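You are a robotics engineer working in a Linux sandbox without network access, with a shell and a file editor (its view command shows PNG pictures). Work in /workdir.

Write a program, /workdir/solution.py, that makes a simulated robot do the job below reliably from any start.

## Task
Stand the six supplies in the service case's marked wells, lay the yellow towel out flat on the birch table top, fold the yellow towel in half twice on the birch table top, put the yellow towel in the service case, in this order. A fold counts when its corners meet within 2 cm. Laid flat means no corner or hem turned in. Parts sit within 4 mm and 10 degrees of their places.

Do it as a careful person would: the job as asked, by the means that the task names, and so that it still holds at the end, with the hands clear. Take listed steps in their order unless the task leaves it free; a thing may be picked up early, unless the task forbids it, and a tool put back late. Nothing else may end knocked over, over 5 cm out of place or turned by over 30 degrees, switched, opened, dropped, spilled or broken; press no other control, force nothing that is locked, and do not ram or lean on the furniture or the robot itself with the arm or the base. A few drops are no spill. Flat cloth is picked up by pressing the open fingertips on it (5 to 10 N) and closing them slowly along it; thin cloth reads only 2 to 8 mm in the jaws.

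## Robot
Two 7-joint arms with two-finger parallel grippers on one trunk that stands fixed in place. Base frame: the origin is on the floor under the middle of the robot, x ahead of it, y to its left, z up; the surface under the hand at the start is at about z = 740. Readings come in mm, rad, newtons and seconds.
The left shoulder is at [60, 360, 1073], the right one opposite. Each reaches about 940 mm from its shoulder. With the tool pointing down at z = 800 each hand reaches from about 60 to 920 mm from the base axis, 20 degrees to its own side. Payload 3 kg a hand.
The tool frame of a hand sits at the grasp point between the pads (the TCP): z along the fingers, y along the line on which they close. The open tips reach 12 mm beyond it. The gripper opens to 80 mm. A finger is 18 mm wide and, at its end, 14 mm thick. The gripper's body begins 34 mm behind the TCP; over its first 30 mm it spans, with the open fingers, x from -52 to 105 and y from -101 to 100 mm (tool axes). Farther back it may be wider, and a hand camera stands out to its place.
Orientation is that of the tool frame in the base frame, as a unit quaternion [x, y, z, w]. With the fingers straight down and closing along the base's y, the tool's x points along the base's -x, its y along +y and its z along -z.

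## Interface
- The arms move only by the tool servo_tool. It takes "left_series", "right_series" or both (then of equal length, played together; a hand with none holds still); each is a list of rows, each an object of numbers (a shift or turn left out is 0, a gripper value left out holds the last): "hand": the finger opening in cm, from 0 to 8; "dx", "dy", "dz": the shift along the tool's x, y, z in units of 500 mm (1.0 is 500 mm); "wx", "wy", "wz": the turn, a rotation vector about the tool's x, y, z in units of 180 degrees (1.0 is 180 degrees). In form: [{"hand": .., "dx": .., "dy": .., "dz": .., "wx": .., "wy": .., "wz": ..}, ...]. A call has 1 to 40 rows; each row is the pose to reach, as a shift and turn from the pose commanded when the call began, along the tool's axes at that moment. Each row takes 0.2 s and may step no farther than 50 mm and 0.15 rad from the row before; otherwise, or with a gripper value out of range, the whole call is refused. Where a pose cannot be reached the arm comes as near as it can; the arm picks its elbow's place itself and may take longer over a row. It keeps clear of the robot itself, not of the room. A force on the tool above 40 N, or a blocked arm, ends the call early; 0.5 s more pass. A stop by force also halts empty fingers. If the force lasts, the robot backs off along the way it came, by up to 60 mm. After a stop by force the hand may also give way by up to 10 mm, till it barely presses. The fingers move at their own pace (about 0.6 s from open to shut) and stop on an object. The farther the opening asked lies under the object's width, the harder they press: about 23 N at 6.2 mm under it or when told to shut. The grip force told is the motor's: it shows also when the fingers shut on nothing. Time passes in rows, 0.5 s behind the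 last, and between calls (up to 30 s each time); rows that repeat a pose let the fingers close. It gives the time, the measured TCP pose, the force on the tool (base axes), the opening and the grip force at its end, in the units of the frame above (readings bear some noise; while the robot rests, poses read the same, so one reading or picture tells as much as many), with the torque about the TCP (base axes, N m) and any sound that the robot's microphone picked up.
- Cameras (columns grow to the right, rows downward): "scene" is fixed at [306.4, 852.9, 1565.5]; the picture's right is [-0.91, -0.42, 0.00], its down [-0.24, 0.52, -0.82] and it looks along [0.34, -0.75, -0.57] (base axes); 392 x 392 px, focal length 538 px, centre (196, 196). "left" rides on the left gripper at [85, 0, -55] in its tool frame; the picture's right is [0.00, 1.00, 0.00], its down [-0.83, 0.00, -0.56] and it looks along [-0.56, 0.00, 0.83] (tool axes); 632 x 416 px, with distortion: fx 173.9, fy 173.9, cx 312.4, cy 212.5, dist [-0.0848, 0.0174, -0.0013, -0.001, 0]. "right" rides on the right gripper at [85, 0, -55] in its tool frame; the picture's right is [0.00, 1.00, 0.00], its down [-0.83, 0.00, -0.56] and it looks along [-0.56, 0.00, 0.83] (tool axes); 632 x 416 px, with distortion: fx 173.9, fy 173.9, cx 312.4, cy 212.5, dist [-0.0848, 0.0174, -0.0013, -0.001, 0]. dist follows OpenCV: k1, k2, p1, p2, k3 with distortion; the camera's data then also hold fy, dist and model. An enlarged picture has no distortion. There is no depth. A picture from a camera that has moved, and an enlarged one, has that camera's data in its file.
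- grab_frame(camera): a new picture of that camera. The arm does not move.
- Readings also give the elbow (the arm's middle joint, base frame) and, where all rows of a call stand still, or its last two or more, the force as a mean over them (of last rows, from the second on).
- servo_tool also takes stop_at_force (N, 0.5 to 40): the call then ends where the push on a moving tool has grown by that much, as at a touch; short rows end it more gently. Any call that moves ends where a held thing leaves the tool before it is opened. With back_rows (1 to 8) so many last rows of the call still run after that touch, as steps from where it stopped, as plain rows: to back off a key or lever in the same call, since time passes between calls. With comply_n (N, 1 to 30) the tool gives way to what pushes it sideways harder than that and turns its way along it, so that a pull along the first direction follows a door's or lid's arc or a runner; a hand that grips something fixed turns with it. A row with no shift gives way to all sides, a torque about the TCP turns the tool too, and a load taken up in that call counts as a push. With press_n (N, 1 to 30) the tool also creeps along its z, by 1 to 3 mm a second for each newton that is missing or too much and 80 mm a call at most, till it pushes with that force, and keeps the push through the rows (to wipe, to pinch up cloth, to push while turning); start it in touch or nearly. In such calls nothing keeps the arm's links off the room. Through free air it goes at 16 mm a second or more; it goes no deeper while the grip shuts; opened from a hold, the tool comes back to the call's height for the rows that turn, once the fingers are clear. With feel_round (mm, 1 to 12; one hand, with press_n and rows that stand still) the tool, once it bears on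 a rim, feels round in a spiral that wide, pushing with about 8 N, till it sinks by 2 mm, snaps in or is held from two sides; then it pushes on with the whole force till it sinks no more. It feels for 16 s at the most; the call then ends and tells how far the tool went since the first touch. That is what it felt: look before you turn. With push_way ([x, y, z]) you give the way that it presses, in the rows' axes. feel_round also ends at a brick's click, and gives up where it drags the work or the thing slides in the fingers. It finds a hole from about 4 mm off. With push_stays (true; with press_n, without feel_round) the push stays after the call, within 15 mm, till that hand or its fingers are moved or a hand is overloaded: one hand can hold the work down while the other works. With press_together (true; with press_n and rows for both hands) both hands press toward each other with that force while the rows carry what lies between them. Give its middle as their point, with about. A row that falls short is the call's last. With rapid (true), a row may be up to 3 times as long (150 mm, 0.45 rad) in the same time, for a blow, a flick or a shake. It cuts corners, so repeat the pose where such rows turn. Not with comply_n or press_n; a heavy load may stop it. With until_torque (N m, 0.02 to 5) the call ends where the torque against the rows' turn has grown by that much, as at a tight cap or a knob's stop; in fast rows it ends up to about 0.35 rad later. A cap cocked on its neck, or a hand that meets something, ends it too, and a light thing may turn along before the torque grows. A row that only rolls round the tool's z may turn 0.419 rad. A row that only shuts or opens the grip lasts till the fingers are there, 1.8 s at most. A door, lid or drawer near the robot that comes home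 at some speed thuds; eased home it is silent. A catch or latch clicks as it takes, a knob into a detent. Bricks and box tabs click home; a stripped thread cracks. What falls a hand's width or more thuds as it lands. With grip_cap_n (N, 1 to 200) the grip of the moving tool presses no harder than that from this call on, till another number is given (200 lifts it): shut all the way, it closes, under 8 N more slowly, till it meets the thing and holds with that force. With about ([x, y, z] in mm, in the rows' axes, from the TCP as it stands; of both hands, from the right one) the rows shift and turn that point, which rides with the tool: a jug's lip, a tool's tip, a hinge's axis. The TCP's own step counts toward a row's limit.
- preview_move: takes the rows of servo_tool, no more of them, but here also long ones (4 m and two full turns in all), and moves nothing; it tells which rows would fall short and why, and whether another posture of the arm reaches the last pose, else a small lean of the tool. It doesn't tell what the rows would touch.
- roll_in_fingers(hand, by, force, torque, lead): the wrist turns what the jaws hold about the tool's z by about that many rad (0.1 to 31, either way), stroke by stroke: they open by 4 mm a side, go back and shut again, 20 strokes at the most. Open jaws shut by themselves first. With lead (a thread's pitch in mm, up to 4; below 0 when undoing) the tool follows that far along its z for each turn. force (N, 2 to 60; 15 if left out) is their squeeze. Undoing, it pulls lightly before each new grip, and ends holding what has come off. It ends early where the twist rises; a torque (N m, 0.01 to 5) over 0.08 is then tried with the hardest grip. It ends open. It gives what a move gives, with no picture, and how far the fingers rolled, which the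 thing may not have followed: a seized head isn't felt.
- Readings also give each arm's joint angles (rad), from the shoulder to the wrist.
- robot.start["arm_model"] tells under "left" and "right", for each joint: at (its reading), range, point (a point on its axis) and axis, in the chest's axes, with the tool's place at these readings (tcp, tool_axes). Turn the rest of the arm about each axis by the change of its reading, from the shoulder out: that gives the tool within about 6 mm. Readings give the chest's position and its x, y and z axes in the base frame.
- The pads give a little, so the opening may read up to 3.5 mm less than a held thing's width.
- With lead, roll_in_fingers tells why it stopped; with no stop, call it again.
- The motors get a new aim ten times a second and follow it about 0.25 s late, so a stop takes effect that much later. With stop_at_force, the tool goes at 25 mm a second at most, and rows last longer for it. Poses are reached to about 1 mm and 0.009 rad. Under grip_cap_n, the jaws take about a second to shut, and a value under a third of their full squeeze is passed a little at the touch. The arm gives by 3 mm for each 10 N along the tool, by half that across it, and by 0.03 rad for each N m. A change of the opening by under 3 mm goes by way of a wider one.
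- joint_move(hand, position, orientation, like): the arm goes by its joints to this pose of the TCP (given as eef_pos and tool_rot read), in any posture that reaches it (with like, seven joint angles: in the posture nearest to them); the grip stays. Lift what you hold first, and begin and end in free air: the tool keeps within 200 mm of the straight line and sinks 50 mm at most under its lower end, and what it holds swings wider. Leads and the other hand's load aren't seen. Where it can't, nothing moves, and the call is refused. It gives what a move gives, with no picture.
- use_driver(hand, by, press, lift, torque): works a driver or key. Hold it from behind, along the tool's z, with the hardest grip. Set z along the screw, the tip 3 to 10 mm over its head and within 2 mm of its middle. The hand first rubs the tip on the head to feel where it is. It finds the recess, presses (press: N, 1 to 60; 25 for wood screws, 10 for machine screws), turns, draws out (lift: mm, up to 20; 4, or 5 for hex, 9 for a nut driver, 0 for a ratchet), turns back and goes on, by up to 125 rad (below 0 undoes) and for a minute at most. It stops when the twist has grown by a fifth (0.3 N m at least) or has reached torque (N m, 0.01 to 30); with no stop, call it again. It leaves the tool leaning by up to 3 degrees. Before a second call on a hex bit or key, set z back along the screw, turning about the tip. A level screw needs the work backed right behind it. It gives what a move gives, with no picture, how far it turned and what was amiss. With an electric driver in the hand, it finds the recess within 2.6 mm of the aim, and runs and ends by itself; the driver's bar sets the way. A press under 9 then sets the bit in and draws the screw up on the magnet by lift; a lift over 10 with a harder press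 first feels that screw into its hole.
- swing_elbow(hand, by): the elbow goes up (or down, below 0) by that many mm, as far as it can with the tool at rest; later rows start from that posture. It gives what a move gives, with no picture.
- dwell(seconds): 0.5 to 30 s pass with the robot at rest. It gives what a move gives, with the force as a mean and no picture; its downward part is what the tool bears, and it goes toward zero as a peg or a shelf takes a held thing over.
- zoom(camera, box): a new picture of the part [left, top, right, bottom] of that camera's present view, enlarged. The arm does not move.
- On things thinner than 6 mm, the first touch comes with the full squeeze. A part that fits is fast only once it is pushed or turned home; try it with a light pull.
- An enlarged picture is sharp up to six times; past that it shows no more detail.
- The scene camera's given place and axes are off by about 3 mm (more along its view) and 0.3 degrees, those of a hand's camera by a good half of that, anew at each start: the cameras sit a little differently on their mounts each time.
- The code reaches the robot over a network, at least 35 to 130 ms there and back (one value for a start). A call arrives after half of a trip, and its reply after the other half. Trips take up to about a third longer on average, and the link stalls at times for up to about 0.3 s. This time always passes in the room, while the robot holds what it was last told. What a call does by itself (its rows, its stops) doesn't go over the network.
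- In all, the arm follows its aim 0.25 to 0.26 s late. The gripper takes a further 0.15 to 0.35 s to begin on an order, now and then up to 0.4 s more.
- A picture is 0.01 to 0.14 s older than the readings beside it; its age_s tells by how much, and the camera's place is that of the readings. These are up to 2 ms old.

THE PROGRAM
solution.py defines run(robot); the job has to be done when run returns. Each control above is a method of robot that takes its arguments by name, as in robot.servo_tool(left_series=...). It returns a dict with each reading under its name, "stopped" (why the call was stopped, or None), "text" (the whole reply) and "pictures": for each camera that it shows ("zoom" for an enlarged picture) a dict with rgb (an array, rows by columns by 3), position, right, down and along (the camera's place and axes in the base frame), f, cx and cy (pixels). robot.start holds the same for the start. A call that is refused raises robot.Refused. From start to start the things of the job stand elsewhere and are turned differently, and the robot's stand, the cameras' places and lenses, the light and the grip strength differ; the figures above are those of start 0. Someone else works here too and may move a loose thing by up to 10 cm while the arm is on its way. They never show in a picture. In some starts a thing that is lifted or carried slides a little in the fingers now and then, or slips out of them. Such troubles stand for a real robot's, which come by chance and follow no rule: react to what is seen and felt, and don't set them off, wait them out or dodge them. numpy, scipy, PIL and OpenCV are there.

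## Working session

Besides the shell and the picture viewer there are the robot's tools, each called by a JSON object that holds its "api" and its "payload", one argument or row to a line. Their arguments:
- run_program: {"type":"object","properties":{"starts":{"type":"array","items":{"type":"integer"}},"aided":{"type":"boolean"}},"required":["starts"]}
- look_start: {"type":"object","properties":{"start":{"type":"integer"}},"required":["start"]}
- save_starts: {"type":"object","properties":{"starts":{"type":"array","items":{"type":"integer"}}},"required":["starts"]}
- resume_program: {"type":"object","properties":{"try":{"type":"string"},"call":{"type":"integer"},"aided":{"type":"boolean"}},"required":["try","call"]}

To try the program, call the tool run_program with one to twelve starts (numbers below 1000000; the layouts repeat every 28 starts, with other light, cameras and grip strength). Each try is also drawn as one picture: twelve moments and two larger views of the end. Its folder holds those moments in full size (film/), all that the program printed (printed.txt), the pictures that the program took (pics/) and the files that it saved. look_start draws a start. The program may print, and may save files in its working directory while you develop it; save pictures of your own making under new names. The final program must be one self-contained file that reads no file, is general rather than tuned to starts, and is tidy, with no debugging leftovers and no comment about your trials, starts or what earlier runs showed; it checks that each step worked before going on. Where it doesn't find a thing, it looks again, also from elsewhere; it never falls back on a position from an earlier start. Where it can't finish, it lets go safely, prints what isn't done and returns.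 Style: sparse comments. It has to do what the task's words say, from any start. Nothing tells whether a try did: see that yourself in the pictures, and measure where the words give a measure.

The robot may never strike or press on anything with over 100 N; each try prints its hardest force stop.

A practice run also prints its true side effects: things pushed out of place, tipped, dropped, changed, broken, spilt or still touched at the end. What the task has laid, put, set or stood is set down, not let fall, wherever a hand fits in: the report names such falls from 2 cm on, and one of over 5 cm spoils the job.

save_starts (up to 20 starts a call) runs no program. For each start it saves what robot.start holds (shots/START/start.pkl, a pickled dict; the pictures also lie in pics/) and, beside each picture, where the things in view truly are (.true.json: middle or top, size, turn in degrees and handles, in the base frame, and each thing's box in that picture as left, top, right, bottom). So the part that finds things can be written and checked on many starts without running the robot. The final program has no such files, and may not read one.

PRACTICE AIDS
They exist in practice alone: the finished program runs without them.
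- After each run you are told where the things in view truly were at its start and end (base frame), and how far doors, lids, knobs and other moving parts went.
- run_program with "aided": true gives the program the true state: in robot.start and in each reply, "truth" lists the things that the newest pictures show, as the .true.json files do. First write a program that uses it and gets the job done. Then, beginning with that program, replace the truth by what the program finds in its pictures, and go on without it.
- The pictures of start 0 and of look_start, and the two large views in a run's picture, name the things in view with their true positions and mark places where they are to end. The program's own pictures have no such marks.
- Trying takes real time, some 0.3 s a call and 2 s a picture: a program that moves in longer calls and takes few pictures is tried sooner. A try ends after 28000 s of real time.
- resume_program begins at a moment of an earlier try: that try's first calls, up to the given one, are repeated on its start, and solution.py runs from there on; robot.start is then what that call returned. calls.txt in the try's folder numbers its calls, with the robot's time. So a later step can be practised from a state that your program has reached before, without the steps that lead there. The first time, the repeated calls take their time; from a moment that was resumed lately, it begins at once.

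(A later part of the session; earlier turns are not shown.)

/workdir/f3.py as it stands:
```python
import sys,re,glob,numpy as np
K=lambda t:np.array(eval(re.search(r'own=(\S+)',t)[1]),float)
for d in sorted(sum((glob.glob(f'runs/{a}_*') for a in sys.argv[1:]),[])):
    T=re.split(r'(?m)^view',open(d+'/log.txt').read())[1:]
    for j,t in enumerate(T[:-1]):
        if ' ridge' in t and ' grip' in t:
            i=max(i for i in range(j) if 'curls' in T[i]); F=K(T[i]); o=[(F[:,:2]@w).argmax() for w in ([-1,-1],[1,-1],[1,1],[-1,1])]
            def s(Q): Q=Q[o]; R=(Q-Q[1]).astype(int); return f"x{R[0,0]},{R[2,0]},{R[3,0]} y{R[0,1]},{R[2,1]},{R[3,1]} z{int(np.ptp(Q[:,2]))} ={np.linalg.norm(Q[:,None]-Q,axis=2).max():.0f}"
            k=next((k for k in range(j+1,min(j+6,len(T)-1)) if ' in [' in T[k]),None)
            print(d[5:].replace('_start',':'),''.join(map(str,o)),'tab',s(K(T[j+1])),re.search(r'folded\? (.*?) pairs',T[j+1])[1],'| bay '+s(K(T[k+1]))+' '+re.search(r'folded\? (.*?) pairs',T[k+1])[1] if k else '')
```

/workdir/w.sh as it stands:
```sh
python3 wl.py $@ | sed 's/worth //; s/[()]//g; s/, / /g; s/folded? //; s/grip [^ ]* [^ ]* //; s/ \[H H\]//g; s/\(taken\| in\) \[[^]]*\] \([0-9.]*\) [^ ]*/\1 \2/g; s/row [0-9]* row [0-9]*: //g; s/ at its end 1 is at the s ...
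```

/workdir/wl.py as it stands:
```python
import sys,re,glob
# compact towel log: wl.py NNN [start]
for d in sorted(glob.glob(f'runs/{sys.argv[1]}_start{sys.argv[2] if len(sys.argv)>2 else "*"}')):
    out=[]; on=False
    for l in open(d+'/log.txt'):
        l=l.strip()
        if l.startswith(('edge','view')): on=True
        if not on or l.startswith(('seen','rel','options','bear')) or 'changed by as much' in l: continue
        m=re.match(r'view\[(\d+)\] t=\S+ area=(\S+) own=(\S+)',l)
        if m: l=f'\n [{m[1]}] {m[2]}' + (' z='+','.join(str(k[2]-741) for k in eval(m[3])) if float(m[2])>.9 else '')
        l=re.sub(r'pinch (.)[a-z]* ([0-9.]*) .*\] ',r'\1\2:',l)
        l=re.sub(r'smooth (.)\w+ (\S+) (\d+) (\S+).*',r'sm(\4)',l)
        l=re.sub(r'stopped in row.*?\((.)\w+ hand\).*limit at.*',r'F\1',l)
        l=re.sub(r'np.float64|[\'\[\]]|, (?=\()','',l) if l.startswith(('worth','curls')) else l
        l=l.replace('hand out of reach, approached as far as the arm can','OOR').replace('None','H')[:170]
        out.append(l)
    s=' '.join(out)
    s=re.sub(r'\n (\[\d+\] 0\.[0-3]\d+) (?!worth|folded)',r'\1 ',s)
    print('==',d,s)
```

{"api": "run_program", "payload": {
  "starts": [67,45,61,37,56,69,64,58,57,59,91,72],
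  "aided": true
}}

```text
start 67: the program ran to its end; ended at 793 s after 396 calls; force stops 1, the hardest at 40 N; side effects: none; picture: runs/141_start67/film.png
truly, at the start (base frame, mm): air duster can middle [777.0, 207.0, 789.0], turned 173.0 degrees; screen cleaner bottle middle [828.0, 16.0, 781.0], turned 128.0 degrees; foam swab tube middle [819.0, 292.0, 782.0], turned -9.0 degrees; thermal paste jar middle [821.0, -70.0, 763.0], turned -31.0 degrees; fan oil bottle middle [753.0, 97.0, 773.0], turned 81.0 degrees; solder coil tube middle [834.0, 91.0, 776.0], turned 112.0 degrees; yellow towel middle [610.0, -200.0, 761.0], its own corners [[722.0, -206.0, 745.0], [670.0, -237.0, 741.0], [575.0, -278.0, 741.0], [573.0, -77.0, 742.0]], 27% lying open; birch table top top [661.0, 65.0, 740.0], turned 90.0 degrees; service case top [621.0, 97.0, 747.0], turned 90.0 degrees; service case middle [621.0, 140.0, 756.0], turned -90.0 degrees; amplifier knob middle [571.0, 355.0, 749.0], turned -65.0 degrees; amplifier knob middle [627.0, 355.0, 749.0], turned -110.0 degrees; fuse cap middle [683.0, 355.0, 753.0], turned -90.0 degrees; amplifier knob middle [571.0, 415.0, 749.0], turned -130.0 degrees; tube shield middle [739.0, 355.0, 771.0], turned -90.0 degrees; amplifier knob middle [627.0, 415.0, 749.0], turned -30.0 degrees
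truly, at the end (base frame, mm): air duster can middle [685.0, 258.0, 796.0], turned 173.0 degrees; screen cleaner bottle middle [622.0, 259.0, 788.0], turned 119.0 degrees; foam swab tube middle [686.0, 216.0, 789.0], turned -39.0 degrees; thermal paste jar middle [562.0, 218.0, 770.0], turned -71.0 degrees; fan oil bottle middle [563.0, 259.0, 780.0], turned 81.0 degrees; solder coil tube middle [622.0, 216.0, 783.0], turned -167.0 degrees; yellow towel middle [624.0, 87.0, 751.0], its own corners [[553.0, 10.0, 748.0], [550.0, 11.0, 749.0], [548.0, 11.0, 751.0], [552.0, 12.0, 754.0]], 26% lying open; birch table top top [661.0, 65.0, 740.0], turned 90.0 degrees; service case top [621.0, 97.0, 747.0], turned 90.0 degrees; blue t-shirt middle [506.0, -554.0, 781.0], its own corners (two of the hem, then the upper outer ends) [[370.0, -510.0, 742.0], [506.0, -536.0, 741.0], [420.0, -630.0, 743.0], [436.0, -475.0, 741.0]], the middle of its top edge [645.0, -562.0, 749.0], 13% lying open; tube amplifier chassis middle [641.0, 615.0, 799.0], turned -90.0 degrees; amplifier knob middle [571.0, 415.0, 749.0], turned -130.0 degrees; amplifier knob middle [571.0, 355.0, 749.0], turned -65.0 degrees; amplifier knob middle [627.0, 415.0, 749.0], turned -30.0 degrees; amplifier knob middle [627.0, 355.0, 749.0], turned -110.0 degrees; amplifier knob middle [683.0, 415.0, 749.0], turned -80.0 degrees
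Done: the supplies stand in their wells and the folded towel lies in the case.

start 45: the program ran to its end; ended at 755 s after 386 calls; force stops 0; side effects: none; picture: runs/141_start45/film.png
truly, at the start (base frame, mm): air duster can middle [778.0, 57.0, 789.0], turned 130.0 degrees; screen cleaner bottle middle [764.0, -18.0, 781.0], turned 105.0 degrees; foam swab tube middle [800.0, 178.0, 782.0], turned -36.0 degrees; thermal paste jar middle [786.0, -229.0, 763.0], turned 113.0 degrees; fan oil bottle middle [784.0, 117.0, 773.0], turned -12.0 degrees; solder coil tube middle [812.0, -78.0, 776.0], turned 100.0 degrees; yellow towel middle [605.0, -268.0, 765.0], its own corners [[706.0, -285.0, 746.0], [654.0, -324.0, 741.0], [537.0, -333.0, 760.0], [593.0, -145.0, 741.0]], 20% lying open; birch table top top [661.0, -35.0, 740.0], turned 90.0 degrees; service case top [621.0, -3.0, 747.0], turned 90.0 degrees; amplifier knob middle [571.0, 255.0, 749.0], turned -65.0 degrees; amplifier knob middle [571.0, 315.0, 749.0], turned -130.0 degrees; amplifier knob middle [627.0, 255.0, 749.0], turned -110.0 degrees; amplifier knob middle [627.0, 315.0, 749.0], turned -30.0 degrees; fuse cap middle [683.0, 255.0, 753.0], turned -90.0 degrees; tube shield middle [739.0, 255.0, 771.0], turned -90.0 degrees; amplifier knob middle [683.0, 315.0, 749.0], turned -80.0 degrees
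truly, at the end (base frame, mm): air duster can middle [686.0, 157.0, 796.0], turned 130.0 degrees; screen cleaner bottle middle [624.0, 161.0, 788.0], turned 115.0 degrees; foam swab tube middle [685.0, 115.0, 789.0], turned -66.0 degrees; thermal paste jar middle [562.0, 119.0, 770.0], turned 143.0 degrees; fan oil bottle middle [562.0, 160.0, 780.0], turned -12.0 degrees; solder coil tube middle [624.0, 117.0, 783.0], turned 120.0 degrees; yellow towel middle [615.0, -3.0, 750.0], its own corners [[541.0, -78.0, 748.0], [542.0, -74.0, 759.0], [537.0, -74.0, 750.0], [538.0, -77.0, 749.0]], 26% lying open; birch table top top [661.0, -35.0, 740.0], turned 90.0 degrees; service case top [621.0, -3.0, 747.0], turned 90.0 degrees; blue t-shirt middle [506.0, -654.0, 781.0], its own corners (two of the hem, then the upper outer ends) [[370.0, -610.0, 742.0], [506.0, -636.0, 741.0], [420.0, -730.0, 743.0], [436.0, -575.0, 741.0]], the middle of its top edge [645.0, -662.0, 749.0], 13% lying open; tube amplifier chassis middle [641.0, 515.0, 799.0], turned -90.0 degrees; preamp tube middle [649.0, 727.0, 782.0], turned -10.0 degrees; amplifier knob middle [571.0, 315.0, 749.0], turned -130.0 degrees; power tube middle [703.0, 727.0, 796.0], turned -125.0 degrees; pilot bulb middle [595.0, 833.0, 763.0], turned -90.0 degrees; amplifier knob middle [627.0, 315.0, 749.0], turned -30.0 degrees
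Done: the supplies stand in their wells and the folded towel lies in the case.

start 61: the program ran to its end; ended at 912 s after 451 calls; force stops 2, the hardest at 40 N; side effects: none; picture: runs/141_start61/film.png
truly, at the start (base frame, mm): air duster can middle [768.0, 193.0, 789.0], turned -88.0 degrees; screen cleaner bottle middle [824.0, -55.0, 781.0], turned 99.0 degrees; foam swab tube middle [828.0, 240.0, 782.0], turned -68.0 degrees; thermal paste jar middle [830.0, 113.0, 763.0], turned -44.0 degrees; fan oil bottle middle [823.0, 173.0, 773.0], turned 134.0 degrees; solder coil tube middle [769.0, -113.0, 776.0], turned -102.0 degrees; yellow towel middle [572.0, -147.0, 760.0], its own corners [[691.0, -151.0, 744.0], [638.0, -194.0, 741.0], [530.0, -226.0, 741.0], [559.0, -28.0, 741.0]], 30% lying open; birch table top top [661.0, 65.0, 740.0], turned 90.0 degrees; service case top [621.0, 97.0, 747.0], turned 90.0 degrees; service case middle [621.0, 140.0, 756.0], turned -90.0 degrees; amplifier knob middle [571.0, 355.0, 749.0], turned -65.0 degrees; amplifier knob middle [627.0, 355.0, 749.0], turned -110.0 degrees; amplifier knob middle [571.0, 415.0, 749.0], turned -130.0 degrees; fuse cap middle [683.0, 355.0, 753.0], turned -90.0 degrees; amplifier knob middle [627.0, 415.0, 749.0], turned -30.0 degrees; tube shield middle [739.0, 355.0, 771.0], turned -90.0 degrees
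truly, at the end (base frame, mm): air duster can middle [684.0, 259.0, 796.0], turned -88.0 degrees; screen cleaner bottle middle [624.0, 261.0, 788.0], turned 149.0 degrees; foam swab tube middle [685.0, 215.0, 789.0], turned -98.0 degrees; thermal paste jar middle [563.0, 218.0, 770.0], turned -4.0 degrees; fan oil bottle middle [563.0, 260.0, 780.0], turned 124.0 degrees; solder coil tube middle [623.0, 215.0, 783.0], turned -72.0 degrees; yellow towel middle [622.0, 100.0, 754.0], its own corners [[548.0, 37.0, 751.0], [550.0, 36.0, 754.0], [544.0, 29.0, 748.0], [539.0, 30.0, 749.0]], 24% lying open; birch table top top [661.0, 65.0, 740.0], turned 90.0 degrees; service case top [621.0, 97.0, 747.0], turned 90.0 degrees; blue t-shirt middle [506.0, -554.0, 781.0], its own corners (two of the hem, then the upper outer ends) [[370.0, -510.0, 742.0], [506.0, -536.0, 741.0], [420.0, -630.0, 743.0], [436.0, -475.0, 741.0]], the middle of its top edge [645.0, -562.0, 749.0], 13% lying open; tube amplifier chassis middle [641.0, 615.0, 799.0], turned -90.0 degrees; amplifier knob middle [571.0, 415.0, 749.0], turned -130.0 degrees; amplifier knob middle [571.0, 355.0, 749.0], turned -65.0 degrees; amplifier knob middle [627.0, 415.0, 749.0], turned -30.0 degrees; amplifier knob middle [627.0, 355.0, 749.0], turned -110.0 degrees; amplifier knob middle [683.0, 415.0, 749.0], turned -80.0 degrees
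Done: the supplies stand in their wells and the folded towel lies in the case.

start 37: the program ran to its end; ended at 742 s after 382 calls; force stops 2, the hardest at 40 N; side effects: none; picture: runs/141_start37/film.png
truly, at the start (base frame, mm): air duster can middle [810.0, -147.0, 789.0], turned 158.0 degrees; screen cleaner bottle middle [790.0, -53.0, 781.0], turned 132.0 degrees; foam swab tube middle [765.0, 201.0, 782.0], turned -67.0 degrees; thermal paste jar middle [778.0, 102.0, 763.0], turned 69.0 degrees; fan oil bottle middle [825.0, 153.0, 773.0], turned 11.0 degrees; solder coil tube middle [761.0, 10.0, 776.0], turned 28.0 degrees; yellow towel middle [636.0, -295.0, 765.0], its own corners [[723.0, -263.0, 755.0], [701.0, -318.0, 741.0], [591.0, -381.0, 764.0], [580.0, -182.0, 743.0]], 19% lying open; birch table top top [661.0, -35.0, 740.0], turned 90.0 degrees; service case top [621.0, -3.0, 747.0], turned 90.0 degrees; amplifier knob middle [571.0, 255.0, 749.0], turned -65.0 degrees; amplifier knob middle [627.0, 255.0, 749.0], turned -110.0 degrees; fuse cap middle [683.0, 255.0, 753.0], turned -90.0 degrees; tube shield middle [739.0, 255.0, 771.0], turned -90.0 degrees; amplifier knob middle [571.0, 315.0, 749.0], turned -130.0 degrees; amplifier knob middle [627.0, 315.0, 749.0], turned -30.0 degrees; service case middle [621.0, 40.0, 756.0], turned -90.0 degrees
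truly, at the end (base frame, mm): air duster can middle [684.0, 159.0, 796.0], turned 177.0 degrees; screen cleaner bottle middle [624.0, 161.0, 788.0], turned 151.0 degrees; foam swab tube middle [685.0, 117.0, 789.0], turned -47.0 degrees; thermal paste jar middle [562.0, 118.0, 770.0], turned 39.0 degrees; fan oil bottle middle [562.0, 161.0, 780.0], turned 1.0 degrees; solder coil tube middle [623.0, 116.0, 783.0], turned 38.0 degrees; yellow towel middle [629.0, -12.0, 751.0], its own corners [[562.0, -94.0, 748.0], [559.0, -92.0, 749.0], [560.0, -91.0, 756.0], [563.0, -92.0, 757.0]], 25% lying open; birch table top top [661.0, -35.0, 740.0], turned 90.0 degrees; service case top [621.0, -3.0, 747.0], turned 90.0 degrees; blue t-shirt middle [506.0, -654.0, 781.0], its own corners (two of the hem, then the upper outer ends) [[370.0, -610.0, 742.0], [506.0, -636.0, 741.0], [420.0, -730.0, 743.0], [436.0, -575.0, 741.0]], the middle of its top edge [645.0, -662.0, 749.0], 13% lying open; tube amplifier chassis middle [641.0, 515.0, 799.0], turned -90.0 degrees; cartridge fuse middle [595.0, 727.0, 760.0], turned 90.0 degrees; preamp tube middle [649.0, 727.0, 782.0], turned -10.0 degrees; amplifier knob middle [571.0, 315.0, 749.0], turned -130.0 degrees; power tube middle [703.0, 727.0, 796.0], turned -125.0 degrees; pilot bulb middle [595.0, 833.0, 763.0], turned -90.0 degrees
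Done: the supplies stand in their wells and the folded towel lies in the case.

start 56: the program ran to its end; ended at 1096 s after 523 calls; force stops 0; side effects: none; picture: runs/141_start56/film.png
truly, at the start (base frame, mm): air duster can middle [828.0, 158.0, 789.0], turned -57.0 degrees; screen cleaner bottle middle [848.0, -76.0, 781.0], turned 119.0 degrees; foam swab tube middle [849.0, 237.0, 782.0], turned -38.0 degrees; thermal paste jar middle [776.0, -109.0, 763.0], turned -56.0 degrees; fan oil bottle middle [833.0, -10.0, 773.0], turned 117.0 degrees; solder coil tube middle [869.0, 48.0, 776.0], turned 113.0 degrees; yellow towel middle [671.0, -216.0, 762.0], its own corners [[778.0, -179.0, 751.0], [730.0, -235.0, 741.0], [643.0, -309.0, 751.0], [615.0, -113.0, 741.0]], 19% lying open; birch table top top [711.0, 15.0, 740.0], turned 90.0 degrees; service case top [671.0, 47.0, 747.0], turned 90.0 degrees; amplifier knob middle [621.0, 305.0, 749.0], turned -65.0 degrees; amplifier knob middle [677.0, 305.0, 749.0], turned -110.0 degrees; amplifier knob middle [621.0, 365.0, 749.0], turned -130.0 degrees; amplifier knob middle [677.0, 365.0, 749.0], turned -30.0 degrees; fuse cap middle [733.0, 305.0, 753.0], turned -90.0 degrees; tube shield middle [789.0, 305.0, 771.0], turned -90.0 degrees; amplifier knob middle [733.0, 365.0, 749.0], turned -80.0 degrees
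truly, at the end (base frame, mm): air duster can middle [736.0, 209.0, 796.0], turned -57.0 degrees; screen cleaner bottle middle [672.0, 211.0, 788.0], turned 138.0 degrees; foam swab tube middle [734.0, 167.0, 789.0], turned 42.0 degrees; thermal paste jar middle [612.0, 169.0, 770.0], turned -35.0 degrees; fan oil bottle middle [612.0, 211.0, 780.0], turned 167.0 degrees; solder coil tube middle [673.0, 167.0, 783.0], turned -146.0 degrees; yellow towel middle [669.0, 53.0, 752.0], its own corners [[586.0, -20.0, 748.0], [584.0, -17.0, 749.0], [587.0, -10.0, 755.0], [596.0, -13.0, 756.0]], 26% lying open; birch table top top [711.0, 15.0, 740.0], turned 90.0 degrees; service case top [671.0, 47.0, 747.0], turned 90.0 degrees; blue t-shirt middle [556.0, -604.0, 781.0], its own corners (two of the hem, then the upper outer ends) [[420.0, -560.0, 742.0], [556.0, -586.0, 741.0], [470.0, -680.0, 743.0], [486.0, -525.0, 741.0]], the middle of its top edge [695.0, -612.0, 749.0], 13% lying open; tube amplifier chassis middle [691.0, 565.0, 799.0], turned -90.0 degrees; amplifier knob middle [621.0, 365.0, 749.0], turned -130.0 degrees; amplifier knob middle [621.0, 305.0, 749.0], turned -65.0 degrees; amplifier knob middle [677.0, 365.0, 749.0], turned -30.0 degrees
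Done: the supplies stand in their wells and the folded towel lies in the case.

start 69: the program ran to its end; ended at 900 s after 454 calls; force stops 2, the hardest at 40 N; side effects: none; picture: runs/141_start69/film.png
truly, at the start (base frame, mm): air duster can middle [817.0, 109.0, 789.0], turned -55.0 degrees; screen cleaner bottle middle [718.0, -50.0, 781.0], turned 1.0 degrees; foam swab tube middle [803.0, 169.0, 782.0], turned -49.0 degrees; thermal paste jar middle [782.0, 25.0, 763.0], turned 114.0 degrees; fan oil bottle middle [798.0, 216.0, 773.0], turned -1.0 degrees; solder coil tube middle [854.0, -91.0, 776.0], turned 20.0 degrees; yellow towel middle [617.0, -233.0, 761.0], its own corners [[719.0, -179.0, 749.0], [690.0, -231.0, 741.0], [634.0, -310.0, 742.0], [524.0, -131.0, 749.0]], 25% lying open; birch table top top [661.0, 65.0, 740.0], turned 90.0 degrees; service case top [621.0, 97.0, 747.0], turned 90.0 degrees; service case middle [621.0, 140.0, 756.0], turned -90.0 degrees; tube shield middle [739.0, 355.0, 771.0], turned -90.0 degrees; fuse cap middle [683.0, 355.0, 753.0], turned -90.0 degrees; amplifier knob middle [627.0, 355.0, 749.0], turned -110.0 degrees; amplifier knob middle [571.0, 355.0, 749.0], turned -65.0 degrees; tube shield middle [795.0, 355.0, 771.0], turned -90.0 degrees; amplifier knob middle [627.0, 415.0, 749.0], turned -30.0 degrees
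truly, at the end (base frame, mm): air duster can middle [685.0, 258.0, 796.0], turned -65.0 degrees; screen cleaner bottle middle [623.0, 260.0, 788.0], turned 21.0 degrees; foam swab tube middle [685.0, 215.0, 789.0], turned -79.0 degrees; thermal paste jar middle [562.0, 219.0, 770.0], turned 144.0 degrees; fan oil bottle middle [563.0, 259.0, 780.0], turned -10.0 degrees; solder coil tube middle [622.0, 215.0, 783.0], turned 80.0 degrees; yellow towel middle [621.0, 98.0, 751.0], its own corners [[549.0, 22.0, 752.0], [543.0, 25.0, 751.0], [544.0, 26.0, 750.0], [545.0, 26.0, 748.0]], 25% lying open; birch table top top [661.0, 65.0, 740.0], turned 90.0 degrees; service case top [621.0, 97.0, 747.0], turned 90.0 degrees; blue t-shirt middle [506.0, -554.0, 781.0], its own corners (two of the hem, then the upper outer ends) [[370.0, -510.0, 742.0], [506.0, -536.0, 741.0], [420.0, -630.0, 743.0], [436.0, -475.0, 741.0]], the middle of its top edge [645.0, -562.0, 749.0], 13% lying open; tube amplifier chassis middle [641.0, 615.0, 799.0], turned -90.0 degrees; amplifier knob middle [571.0, 415.0, 749.0], turned -130.0 degrees; amplifier knob middle [571.0, 355.0, 749.0], turned -65.0 degrees; amplifier knob middle [627.0, 415.0, 749.0], turned -30.0 degrees; amplifier knob middle [627.0, 355.0, 749.0], turned -110.0 degrees; amplifier knob middle [683.0, 415.0, 749.0], turned -80.0 degrees
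Done: the supplies stand in their wells and the folded towel lies in the case.

start 64: the program ran to its end; ended at 708 s after 371 calls; force stops 0; side effects: none; picture: runs/141_start64/film.png
truly, at the start (base frame, mm): air duster can middle [810.0, 54.0, 789.0], turned 121.0 degrees; screen cleaner bottle middle [812.0, -43.0, 781.0], turned -49.0 degrees; foam swab tube middle [795.0, 178.0, 782.0], turned -23.0 degrees; thermal paste jar middle [771.0, -136.0, 763.0], turned 17.0 degrees; fan oil bottle middle [785.0, 131.0, 773.0], turned 80.0 degrees; solder coil tube middle [753.0, 70.0, 776.0], turned 121.0 degrees; yellow towel middle [586.0, -249.0, 760.0], its own corners [[697.0, -229.0, 744.0], [661.0, -278.0, 741.0], [558.0, -337.0, 741.0], [509.0, -128.0, 744.0]], 24% lying open; birch table top top [661.0, -35.0, 740.0], turned 90.0 degrees; service case top [621.0, -3.0, 747.0], turned 90.0 degrees; tube shield middle [739.0, 255.0, 771.0], turned -90.0 degrees; fuse cap middle [683.0, 255.0, 753.0], turned -90.0 degrees; amplifier knob middle [627.0, 255.0, 749.0], turned -110.0 degrees; amplifier knob middle [571.0, 255.0, 749.0], turned -65.0 degrees; amplifier knob middle [627.0, 315.0, 749.0], turned -30.0 degrees; tube shield middle [795.0, 255.0, 771.0], turned -90.0 degrees; amplifier knob middle [683.0, 315.0, 749.0], turned -80.0 degrees
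truly, at the end (base frame, mm): air duster can middle [685.0, 158.0, 796.0], turned 121.0 degrees; screen cleaner bottle middle [623.0, 161.0, 788.0], turned -28.0 degrees; foam swab tube middle [684.0, 116.0, 789.0], turned -42.0 degrees; thermal paste jar middle [562.0, 117.0, 770.0], turned 37.0 degrees; fan oil bottle middle [564.0, 159.0, 780.0], turned 80.0 degrees; solder coil tube middle [622.0, 115.0, 783.0], turned 92.0 degrees; yellow towel middle [625.0, -11.0, 751.0], its own corners [[554.0, -88.0, 754.0], [554.0, -88.0, 749.0], [551.0, -85.0, 750.0], [549.0, -86.0, 753.0]], 25% lying open; birch table top top [661.0, -35.0, 740.0], turned 90.0 degrees; service case top [621.0, -3.0, 747.0], turned 90.0 degrees; blue t-shirt middle [506.0, -654.0, 781.0], its own corners (two of the hem, then the upper outer ends) [[370.0, -610.0, 742.0], [506.0, -636.0, 741.0], [420.0, -730.0, 743.0], [436.0, -575.0, 741.0]], the middle of its top edge [645.0, -662.0, 749.0], 13% lying open; tube amplifier chassis middle [641.0, 515.0, 799.0], turned -90.0 degrees; cartridge fuse middle [595.0, 727.0, 760.0], turned 90.0 degrees; preamp tube middle [649.0, 727.0, 782.0], turned -10.0 degrees; amplifier knob middle [571.0, 315.0, 749.0], turned -130.0 degrees; power tube middle [703.0, 727.0, 796.0], turned -125.0 degrees; pilot bulb middle [595.0, 833.0, 763.0], turned -90.0 degrees
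Done: the supplies stand in their wells and the folded towel lies in the case.

start 58: the program ran to its end; ended at 930 s after 475 calls; force stops 1, the hardest at 40 N; side effects: none; picture: runs/141_start58/film.png
truly, at the start (base frame, mm): air duster can middle [805.0, 205.0, 789.0], turned -64.0 degrees; screen cleaner bottle middle [754.0, 69.0, 781.0], turned 169.0 degrees; foam swab tube middle [799.0, 270.0, 782.0], turned -26.0 degrees; thermal paste jar middle [711.0, -44.0, 763.0], turned -108.0 degrees; fan oil bottle middle [814.0, 135.0, 773.0], turned -86.0 degrees; solder coil tube middle [792.0, 16.0, 776.0], turned -65.0 degrees; yellow towel middle [572.0, -133.0, 759.0], its own corners [[688.0, -130.0, 744.0], [641.0, -169.0, 741.0], [538.0, -218.0, 741.0], [514.0, -4.0, 741.0]], 29% lying open; birch table top top [661.0, 65.0, 740.0], turned 90.0 degrees; service case top [621.0, 97.0, 747.0], turned 90.0 degrees; service case middle [621.0, 140.0, 756.0], turned -90.0 degrees; amplifier knob middle [571.0, 355.0, 749.0], turned -65.0 degrees; amplifier knob middle [627.0, 355.0, 749.0], turned -110.0 degrees; fuse cap middle [683.0, 355.0, 753.0], turned -90.0 degrees; amplifier knob middle [571.0, 415.0, 749.0], turned -130.0 degrees; amplifier knob middle [627.0, 415.0, 749.0], turned -30.0 degrees; tube shield middle [739.0, 355.0, 771.0], turned -90.0 degrees
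truly, at the end (base frame, mm): air duster can middle [686.0, 259.0, 796.0], turned -64.0 degrees; screen cleaner bottle middle [623.0, 259.0, 788.0], turned 179.0 degrees; foam swab tube middle [684.0, 215.0, 789.0], turned -56.0 degrees; thermal paste jar middle [563.0, 219.0, 770.0], turned -88.0 degrees; fan oil bottle middle [564.0, 259.0, 780.0], turned -87.0 degrees; solder coil tube middle [623.0, 216.0, 783.0], turned 55.0 degrees; yellow towel middle [627.0, 91.0, 751.0], its own corners [[558.0, 14.0, 757.0], [556.0, 14.0, 755.0], [556.0, 14.0, 748.0], [559.0, 13.0, 759.0]], 25% lying open; birch table top top [661.0, 65.0, 740.0], turned 90.0 degrees; service case top [621.0, 97.0, 747.0], turned 90.0 degrees; blue t-shirt middle [506.0, -554.0, 781.0], its own corners (two of the hem, then the upper outer ends) [[370.0, -510.0, 742.0], [506.0, -536.0, 741.0], [420.0, -630.0, 743.0], [436.0, -475.0, 741.0]], the middle of its top edge [645.0, -562.0, 749.0], 13% lying open; tube amplifier chassis middle [641.0, 615.0, 799.0], turned -90.0 degrees; amplifier knob middle [571.0, 415.0, 749.0], turned -130.0 degrees; amplifier knob middle [571.0, 355.0, 749.0], turned -65.0 degrees; amplifier knob middle [627.0, 415.0, 749.0], turned -30.0 degrees; amplifier knob middle [627.0, 355.0, 749.0], turned -110.0 degrees; amplifier knob middle [683.0, 415.0, 749.0], turned -80.0 degrees
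Done: the supplies stand in their wells and the folded towel lies in the case.

start 57: the program ran to its end; ended at 739 s after 359 calls; force stops 0; side effects: none; picture: runs/141_start57/film.png
truly, at the start (base frame, mm): air duster can middle [819.0, 12.0, 789.0], turned -53.0 degrees; screen cleaner bottle middle [790.0, -180.0, 781.0], turned 74.0 degrees; foam swab tube middle [765.0, 86.0, 782.0], turned -42.0 degrees; thermal paste jar middle [769.0, -75.0, 763.0], turned 136.0 degrees; fan oil bottle middle [810.0, -236.0, 773.0], turned -70.0 degrees; solder coil tube middle [829.0, -76.0, 776.0], turned -100.0 degrees; yellow towel middle [598.0, -334.0, 763.0], its own corners [[678.0, -277.0, 741.0], [652.0, -369.0, 741.0], [542.0, -382.0, 756.0], [547.0, -207.0, 741.0]], 22% lying open; birch table top top [661.0, -135.0, 740.0], turned 90.0 degrees; service case top [621.0, -103.0, 747.0], turned 90.0 degrees; preamp tube middle [649.0, 627.0, 782.0], turned -10.0 degrees; power tube middle [703.0, 627.0, 796.0], turned -125.0 degrees; tube amplifier chassis middle [641.0, 415.0, 799.0], turned -90.0 degrees; preamp tube middle [649.0, 733.0, 782.0], turned -50.0 degrees; preamp tube middle [703.0, 680.0, 782.0], turned -90.0 degrees; tube block middle [676.0, 680.0, 750.0], turned -90.0 degrees; filter capacitor middle [703.0, 733.0, 784.0], turned -60.0 degrees
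truly, at the end (base frame, mm): air duster can middle [685.0, 59.0, 796.0], turned -83.0 degrees; screen cleaner bottle middle [622.0, 60.0, 788.0], turned 105.0 degrees; foam swab tube middle [685.0, 16.0, 789.0], turned -73.0 degrees; thermal paste jar middle [563.0, 18.0, 770.0], turned 156.0 degrees; fan oil bottle middle [563.0, 60.0, 780.0], turned -40.0 degrees; solder coil tube middle [623.0, 16.0, 783.0], turned -61.0 degrees; yellow towel middle [613.0, -94.0, 751.0], its own corners [[532.0, -156.0, 753.0], [529.0, -160.0, 748.0], [529.0, -159.0, 750.0], [527.0, -157.0, 751.0]], 26% lying open; birch table top top [661.0, -135.0, 740.0], turned 90.0 degrees; service case top [621.0, -103.0, 747.0], turned 90.0 degrees; blue t-shirt middle [506.0, -754.0, 781.0], its own corners (two of the hem, then the upper outer ends) [[370.0, -710.0, 742.0], [506.0, -736.0, 741.0], [420.0, -830.0, 743.0], [436.0, -675.0, 741.0]], the middle of its top edge [645.0, -762.0, 749.0], 13% lying open; preamp tube middle [649.0, 627.0, 782.0], turned -10.0 degrees; power tube middle [703.0, 627.0, 796.0], turned -125.0 degrees; tube amplifier chassis middle [641.0, 415.0, 799.0], turned -90.0 degrees; preamp tube middle [649.0, 733.0, 782.0], turned -50.0 degrees; tube block middle [676.0, 680.0, 750.0], turned -90.0 degrees; preamp tube middle [703.0, 680.0, 782.0], turned -90.0 degrees
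Done: the supplies stand in their wells and the folded towel lies in the case.

start 59: the program ran to its end; ended at 819 s after 446 calls; force stops 1, the hardest at 40 N; side effects: none; picture: runs/141_start59/film.png
truly, at the start (base frame, mm): air duster can middle [809.0, 240.0, 789.0], turned -155.0 degrees; screen cleaner bottle middle [820.0, 2.0, 781.0], turned 170.0 degrees; foam swab tube middle [793.0, 318.0, 782.0], turned -17.0 degrees; thermal paste jar middle [778.0, 113.0, 763.0], turned -98.0 degrees; fan oil bottle middle [739.0, -26.0, 773.0], turned 1.0 degrees; solder coil tube middle [786.0, 182.0, 776.0], turned 40.0 degrees; yellow towel middle [585.0, -127.0, 759.0], its own corners [[707.0, -152.0, 744.0], [634.0, -182.0, 741.0], [528.0, -202.0, 742.0], [582.0, 13.0, 741.0]], 31% lying open; birch table top top [661.0, 115.0, 740.0], turned 90.0 degrees; service case top [621.0, 147.0, 747.0], turned 90.0 degrees; amplifier knob middle [627.0, 405.0, 749.0], turned -110.0 degrees; amplifier knob middle [571.0, 405.0, 749.0], turned -65.0 degrees; tube shield middle [739.0, 405.0, 771.0], turned -90.0 degrees; service case middle [621.0, 190.0, 756.0], turned -90.0 degrees; fuse cap middle [683.0, 405.0, 753.0], turned -90.0 degrees; amplifier knob middle [627.0, 465.0, 749.0], turned -30.0 degrees; amplifier knob middle [571.0, 465.0, 749.0], turned -130.0 degrees
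truly, at the end (base frame, mm): air duster can middle [684.0, 308.0, 796.0], turned -145.0 degrees; screen cleaner bottle middle [622.0, 310.0, 788.0], turned 159.0 degrees; foam swab tube middle [684.0, 265.0, 789.0], turned -57.0 degrees; thermal paste jar middle [562.0, 268.0, 770.0], turned -68.0 degrees; fan oil bottle middle [562.0, 311.0, 780.0], turned 10.0 degrees; solder coil tube middle [624.0, 265.0, 783.0], turned -11.0 degrees; yellow towel middle [625.0, 138.0, 751.0], its own corners [[553.0, 59.0, 755.0], [555.0, 58.0, 754.0], [557.0, 58.0, 748.0], [560.0, 58.0, 756.0]], 25% lying open; birch table top top [661.0, 115.0, 740.0], turned 90.0 degrees; service case top [621.0, 147.0, 747.0], turned 90.0 degrees; blue t-shirt middle [506.0, -504.0, 781.0], its own corners (two of the hem, then the upper outer ends) [[370.0, -460.0, 742.0], [506.0, -486.0, 741.0], [420.0, -580.0, 743.0], [436.0, -425.0, 741.0]], the middle of its top edge [645.0, -512.0, 749.0], 13% lying open; amplifier knob middle [571.0, 465.0, 749.0], turned -130.0 degrees; amplifier knob middle [571.0, 405.0, 749.0], turned -65.0 degrees; tube amplifier chassis middle [641.0, 665.0, 799.0], turned -90.0 degrees; amplifier knob middle [627.0, 465.0, 749.0], turned -30.0 degrees; amplifier knob middle [627.0, 405.0, 749.0], turned -110.0 degrees; amplifier knob middle [683.0, 465.0, 749.0], turned -80.0 degrees
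Done: the supplies stand in their wells and the folded towel lies in the case.

start 91: the program ran to its end; ended at 943 s after 463 calls; force stops 2, the hardest at 40 N; side effects: none; picture: runs/141_start91/film.png
truly, at the start (base frame, mm): air duster can middle [803.0, -113.0, 789.0], turned 110.0 degrees; screen cleaner bottle middle [807.0, -342.0, 781.0], turned -40.0 degrees; foam swab tube middle [786.0, -8.0, 782.0], turned -29.0 degrees; thermal paste jar middle [822.0, 79.0, 763.0], turned 66.0 degrees; fan oil bottle middle [796.0, -200.0, 773.0], turned 174.0 degrees; solder coil tube middle [821.0, 32.0, 776.0], turned 80.0 degrees; yellow towel middle [601.0, -370.0, 764.0], its own corners [[705.0, -386.0, 749.0], [642.0, -420.0, 741.0], [539.0, -433.0, 741.0], [595.0, -234.0, 751.0]], 21% lying open; birch table top top [661.0, -135.0, 740.0], turned 90.0 degrees; service case top [621.0, -103.0, 747.0], turned 90.0 degrees; amplifier knob middle [571.0, 155.0, 749.0], turned -65.0 degrees; amplifier knob middle [627.0, 155.0, 749.0], turned -110.0 degrees; amplifier knob middle [571.0, 215.0, 749.0], turned -130.0 degrees; service case middle [621.0, -60.0, 756.0], turned -90.0 degrees; fuse cap middle [683.0, 155.0, 753.0], turned -90.0 degrees; amplifier knob middle [627.0, 215.0, 749.0], turned -30.0 degrees; tube shield middle [739.0, 155.0, 771.0], turned -90.0 degrees
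truly, at the end (base frame, mm): air duster can middle [686.0, 59.0, 796.0], turned 120.0 degrees; screen cleaner bottle middle [624.0, 61.0, 788.0], turned 0.0 degrees; foam swab tube middle [686.0, 15.0, 789.0], turned 21.0 degrees; thermal paste jar middle [563.0, 18.0, 770.0], turned -84.0 degrees; fan oil bottle middle [564.0, 60.0, 780.0], turned -156.0 degrees; solder coil tube middle [622.0, 15.0, 783.0], turned -172.0 degrees; yellow towel middle [612.0, -94.0, 751.0], its own corners [[531.0, -157.0, 757.0], [525.0, -154.0, 759.0], [528.0, -157.0, 750.0], [527.0, -158.0, 748.0]], 26% lying open; birch table top top [661.0, -135.0, 740.0], turned 90.0 degrees; service case top [621.0, -103.0, 747.0], turned 90.0 degrees; blue t-shirt middle [506.0, -754.0, 781.0], its own corners (two of the hem, then the upper outer ends) [[370.0, -710.0, 742.0], [506.0, -736.0, 741.0], [420.0, -830.0, 743.0], [436.0, -675.0, 741.0]], the middle of its top edge [645.0, -762.0, 749.0], 13% lying open; cartridge fuse middle [595.0, 627.0, 760.0], turned 90.0 degrees; preamp tube middle [649.0, 627.0, 782.0], turned -10.0 degrees; pilot bulb middle [595.0, 733.0, 763.0], turned -90.0 degrees; power tube middle [703.0, 627.0, 796.0], turned -125.0 degrees; tube amplifier chassis middle [641.0, 415.0, 799.0], turned -90.0 degrees; preamp tube middle [649.0, 733.0, 782.0], turned -50.0 degrees
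Done: the supplies stand in their wells and the folded towel lies in the case.

start 72: the program ran to its end; ended at 1152 s after 570 calls; force stops 3, the hardest at 40 N; side effects: call towel is still touched; picture: runs/141_start72/film.png
truly, at the start (base frame, mm): air duster can middle [814.0, 136.0, 789.0], turned -137.0 degrees; screen cleaner bottle middle [814.0, 12.0, 781.0], turned -24.0 degrees; foam swab tube middle [778.0, 296.0, 782.0], turned -46.0 degrees; thermal paste jar middle [766.0, 68.0, 763.0], turned -135.0 degrees; fan oil bottle middle [754.0, 150.0, 773.0], turned -108.0 degrees; solder coil tube middle [800.0, 195.0, 776.0], turned 163.0 degrees; yellow towel middle [609.0, -172.0, 759.0], its own corners [[714.0, -105.0, 745.0], [680.0, -180.0, 741.0], [584.0, -251.0, 741.0], [533.0, -77.0, 741.0]], 27% lying open; birch table top top [661.0, 65.0, 740.0], turned 90.0 degrees; service case top [621.0, 97.0, 747.0], turned 90.0 degrees; tube amplifier chassis middle [641.0, 615.0, 799.0], turned -90.0 degrees; preamp tube middle [649.0, 827.0, 782.0], turned -10.0 degrees; amplifier knob middle [571.0, 415.0, 749.0], turned -130.0 degrees
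truly, at the end (base frame, mm): air duster can middle [685.0, 260.0, 796.0], turned -127.0 degrees; screen cleaner bottle middle [624.0, 261.0, 788.0], turned -14.0 degrees; foam swab tube middle [686.0, 216.0, 789.0], turned -16.0 degrees; thermal paste jar middle [563.0, 220.0, 770.0], turned -105.0 degrees; fan oil bottle middle [564.0, 262.0, 780.0], turned -90.0 degrees; solder coil tube middle [624.0, 218.0, 783.0], turned -108.0 degrees; yellow towel middle [503.0, -195.0, 742.0], its own corners [[374.0, -353.0, 741.0], [375.0, -38.0, 747.0], [652.0, -43.0, 741.0], [648.0, -350.0, 741.0]], 87% lying open; birch table top top [661.0, 65.0, 740.0], turned 90.0 degrees; service case top [620.0, 98.0, 747.0], turned 90.0 degrees; blue t-shirt middle [506.0, -554.0, 781.0], its own corners (two of the hem, then the upper outer ends) [[370.0, -510.0, 742.0], [506.0, -536.0, 741.0], [420.0, -630.0, 743.0], [436.0, -475.0, 741.0]], the middle of its top edge [645.0, -562.0, 749.0], 13% lying open; service case middle [620.0, 141.0, 756.0], turned -90.0 degrees; amplifier knob middle [571.0, 355.0, 749.0], turned -65.0 degrees
```

```bash
cd /workdir; python3 f3.py 141
```

```text
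141:37 0123 tab x8,0,-2 y-6,0,0 z8 =14 [161.4 162.1] 0.975 0.7 | bay x3,1,4 y-2,1,0 z9 =9 [164.1 164.6] 0.941 1.4
141:45 0321 tab x6,-2,1 y-2,0,0 z10 =11 [161.4 163.1] 0.974 1.4 | bay x3,-1,4 y-1,3,3 z11 =12 [165.8 167. ] 0.943 4.2
141:56 0123 tab x6,-2,2 y-5,-3,-1 z4 =8 [161.1 163.2] 0.982 1.1 | bay x2,3,12 y-3,7,4 z8 =15 [166.5 171.2] 0.928 7.4
141:57 1230 tab x2,-5,-5 y0,0,-1 z5 =9 [161.9 163.6] 0.966 0.7 | bay x0,-2,3 y-1,2,3 z5 =7 [164.  164.7] 0.966 4.6
141:58 2103 tab x2,-1,-3 y0,0,0 z9 =10 [161.1 161.7] 0.967 1.1 | bay x0,2,3 y0,0,-1 z11 =11 [161.8 163.3] 0.96 1.1
141:59 2103 tab x6,-3,-1 y-2,0,-1 z8 =12 [159.9 163.1] 0.975 1.1 | bay x2,-2,5 y0,1,0 z8 =9 [164.  165.5] 0.933 3.9
141:61 2301 tab x8,-1,0 y-3,2,3 z5 =11 [161.9 163.5] 0.965 1.1 | bay x5,9,11 y-1,7,6 z6 =13 [161.6 165.7] 0.913 9.9
141:64 1230 tab x7,-2,-3 y-2,-1,-3 z6 =12 [160.9 162.5] 0.978 0.7 | bay x3,-2,3 y-3,-1,-3 z5 =7 [163.4 166.3] 0.942 1.1
141:67 0123 tab x8,-3,-1 y0,-1,1 z5 =11 [161.5 163.1] 0.972 1.4 | bay x3,-2,2 y-1,0,1 z6 =6 [165.1 166. ] 0.952 1.4
141:69 3210 tab x6,-3,-2 y-1,0,-2 z3 =9 [161.2 162.8] 0.968 1.1 | bay x1,-1,5 y0,-1,-4 z4 =7 [163.8 164.3] 0.954 1.1
141:91 3210 tab x7,-5,-3 y-1,2,-2 z6 =12 [162.2 162.5] 0.97 0.7 | bay x-1,-3,3 y-1,3,0 z11 =12 [164.3 165.7] 0.956 6.7
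```

```bash
cd /workdir && cp -r src src_141 && sh w.sh 141 72 | cut -c1-220 | head -90
```

```text
== runs/141_start72 edge 238.0 245.67508035277507 
 [166] 0.275 c2:71 -0.5c1:40 -0.5c0:3 -0.1c3:32 -1.3 5 116 123 l4:2.3 
 [193] 0.422 r6:2.4 [201] stopped in row 24 left hand: the held thing left the tool; the commanded pose is now the measured one taut 339 0.1 2.4 [0 H] 
 [210] 0.221 c2:67 -0.2c1:1 0.7c0:108 0.6c3:41 -0.3 3 117 131 r0.11:3.4 
 [222] 0.443 
 [230] 0.425 c1:22 -0.1c3:2 0.2c0:38 0.2 4 228 239 l0.06:2.4 [247] 0.323 
 [254] 0.319 c1:12 -0.2c2:45 -0.8c3:53 -1.2c3:43 -0.0 4 95 106 l0.11:2.7 
 [268] 0.445 r6:2.8 taut 343 2.0 2.5 [0 H] 
 [282] 0.483 
 [285] 0.501 l3.5:1.6 taut 283 1.6 2.6 
 [310] 0.924 z=3,20,5,0 c3:2 0.3c2:1 0.9c1:14 -0.1c0:2 -0.0 4 271 272 smc3:1 smc0:14 [342] Fr smc0:52 
 [348] 0.951 z=1,20,5,0 c3:3 0.4c2:1 0.9c1:14 0.1c0:3 0.8 1 289 293 hem 1 -82 308 [356] Fr r6:2.6 l6:3.0 taut 270 3.0 2.6 [0 H] 
 [385] 0.995 z=0,17,0,0 c0:2 0.8c3:1 0.3c2:3 0.8c1:7 0.6 1 302 308 smc3:1 
 [396] 0.993 z=0,17,0,0 c0:1 0.8c3:2 0.4c2:3 0.8c1:6 0.6 0 303 308 curls c0:1 -1c3:2 -1c2:3 1c1:6 15 hem -1 -82 303 r6:2.9 [405] Fr l6:3.1 taut 290 2.8 2.8 
 [427] 1.003 z=1,16,2,3 c1:8 0.9c0:0 0.8c3:2 0.4c2:3 0.9 1 311 313 smc3:3 
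 [438] 1.000 z=1,16,2,0 c1:7 0.8c0:1 0.9c3:3 0.3c2:3 0.9 0 310 313 curls c1:7 16c0:1 1c3:3 -1c2:3 2 l6:3.2 r6:2.8 [[33,-44,36],[12,-33,9]] 
 [462] 0.505 [160.7 321.1] 0.958 9.2 pairs=[18,4,311,317,320,308] strip [-24.5 -63.4] -1.2 
 [475] 0.503 [159.6 320.2] 0.964 12.7 pairs=[17,3,308,313,315,306] 
 [478] 0.503 [159.6 320.4] 0.964 13.1 pairs=[17,3,308,313,315,306] 
 [481] 0.503 c0:1 1.0c1:151 0.9c3:156 0.9c2:1 1.0 0 154 156 l4:1.8 
 [508] 0.562 r6:4.2 taut 351 1.8 3.9 [-22 H] 
 [522] 0.465 
 [525] 0.479 l3.5:3.4 taut 232 3.4 3.9 
 [551] 0.884 c3:13 0.8c2:30 0.8c1:8 0.8c0:3 0.9 0 281 279 hem -1 -89 309 r6:2.9 l6:2.5 taut 290 2.5 2.9 
```

```bash
cd /workdir && cat build.py && cat src/h_main.py && wc -l src/*.py
```

```text
import re, ast, builtins, sys
parts = 'a_motion b_vision c_find d_supplies e_outline f_towel g_fold h_main'.split()
DBG = ('log(', 'note(', 'rel(', 'closeup(', 'inhand(', 'state(', 'if job: log(', 'for h in hands: log(')
out = []
for p in parts:
    lines = [l for l in open(f'src/{p}.py').read().strip('\n').split('\n') if not l.strip().startswith(DBG)]
    out.append('\n'.join(lines))
s = '\n\n\n'.join(out) + '\n'
tree = ast.parse(s)
names = {n.id for n in ast.walk(tree) if isinstance(n, ast.Name) and isinstance(n.ctx, ast.Load)}
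known = set(dir(builtins)) | {n.id for n in ast.walk(tree) if isinstance(n, ast.Name) and isinstance(n.ctx, ast.Store)}
known |= {n.name for n in ast.walk(tree) if isinstance(n, (ast.FunctionDef, ast.ClassDef))} | {n.arg for n in ast.walk(tree) if isinstance(n, ast.arg)}
known |= {a.asname or a.name for n in ast.walk(tree) if isinstance(n, (ast.Import, ast.ImportFrom)) for a in n.names}
print('undefined', names - known)
used = names | {n.attr for n in ast.walk(tree) if isinstance(n, ast.Attribute)}
print('unused defs', [n.name for n in ast.walk(tree) if isinstance(n, ast.FunctionDef) and n.name not in used and not n.name.startswith('__') and n.name != 'run'])
for f in ast.walk(tree):
    if isinstance(f, ast.FunctionDef):
        st = {n.id for n in ast.walk(f) if isinstance(n, ast.Name) and isinstance(n.ctx, ast.Store)}
        ld = {n.id for n in ast.walk(f) if isinstance(n, ast.Name) and isinstance(n.ctx, ast.Load)}
        if st - ld - {'_'}: print('unused in', f.name, st - ld - {'_'})
for i, l in enumerate(s.split('\n'), 1):
    if re.search(r'truth|robot\.err|robot\.all|open\(|\boff\(|\brel\(', l): print('LEFT', i, l)
    if len(l) > 130: print('long', i, len(l))
open(sys.argv[1] if len(sys.argv) > 1 else 'solution.py', 'w').write(s)
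print(s.count('\n'), 'lines')

def calibrate(rig, eyes):
    waiting = HANDS
    for x, y in ((350, 200), (380, 130), (350, 330), (420, 450)):
        spots = {h: vec(x, y * SIDE[h], TABLE + 110) for h in waiting}
        rig.path({h: rig.arc(h, p, ori(0, -10), 80) + [(p, None, None)] for h, p in spots.items()})
        waiting = [h for h in waiting if not eyes.calibrate(h)]
        if not waiting:
            break


def clear_hands(rig):
    """Sets down what a hand still holds, then takes both hands out of the way."""
    for hand in HANDS:
        if rig.gap(hand) > 0.7 and rig.squeeze(hand) > 5:
            rig.move(hand, vec(rig.at(hand)[:2], CLOTH + 10), step=5, stop_at_force=4)
            rig.move(hand, gap=rig.gap(hand) + 12)
    for hand in HANDS:
        rig.park(hand)


def run(robot):
    rig = Rig(robot)
    eyes = Eyes(rig)
    undone = ["standing the supplies in their wells", "laying the towel flat, folding it twice and putting it in the case"]
    try:
        calibrate(rig, eyes)
        supplies = Supplies(rig, eyes)
        supplies.locate_case()
        supplies.stow()
        del undone[0]
        towel = Folder(rig, eyes, supplies.case, supplies.obstacles(None))
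        for attempt in range(6):
            if towel.fold(layered=attempt > 0):
                supplies.stow()
                towel.case, towel.obstacles = supplies.case, supplies.obstacles(None)
                if towel.pack():
                    break
        else:
            raise Failed("the towel did not stay neatly folded")
        print("Done: the supplies stand in their wells and the folded towel lies in the case.")
    except (Failed, robot.Refused) as trouble:
        print(f"Not done: {'; '.join(undone)} ({trouble}).")
    clear_hands(rig)
   225 src/a_motion.py
   127 src/b_vision.py
    74 src/base0.py
   159 src/c_find.py
     1 src/cal.py
   347 src/d_supplies.py
   103 src/dbg.py
    10 src/e0.py
    35 src/e1.py
     6 src/e10.py
     8 src/e11.py
    15 src/e12.py
    19 src/e13.py
    21 src/e14.py
    19 src/e15.py
    25 src/e16.py
    15 src/e17.py
    20 src/e18.py
    18 src/e19.py
    26 src/e2.py
     3 src/e20.py
    23 src/e21.py
    21 src/e22.py
    38 src/e23.py
    45 src/e24.py
    23 src/e25.py
    34 src/e26.py
    25 src/e27.py
    41 src/e28.py
    23 src/e29.py
    36 src/e3.py
     5 src/e30.py
     6 src/e31.py
    31 src/e32.py
    18 src/e33.py
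    13 src/e34.py
    13 src/e35.py
    12 src/e36.py
    20 src/e37.py
    20 src/e38.py
    12 src/e39.py
    19 src/e4.py
    16 src/e40.py
    13 src/e5.py
    34 src/e6.py
    16 src/e7.py
    14 src/e8.py
    20 src/e9.py
   106 src/e_outline.py
   404 src/f_towel.py
   211 src/g_fold.py
    44 src/h_main.py
  2632 total
```

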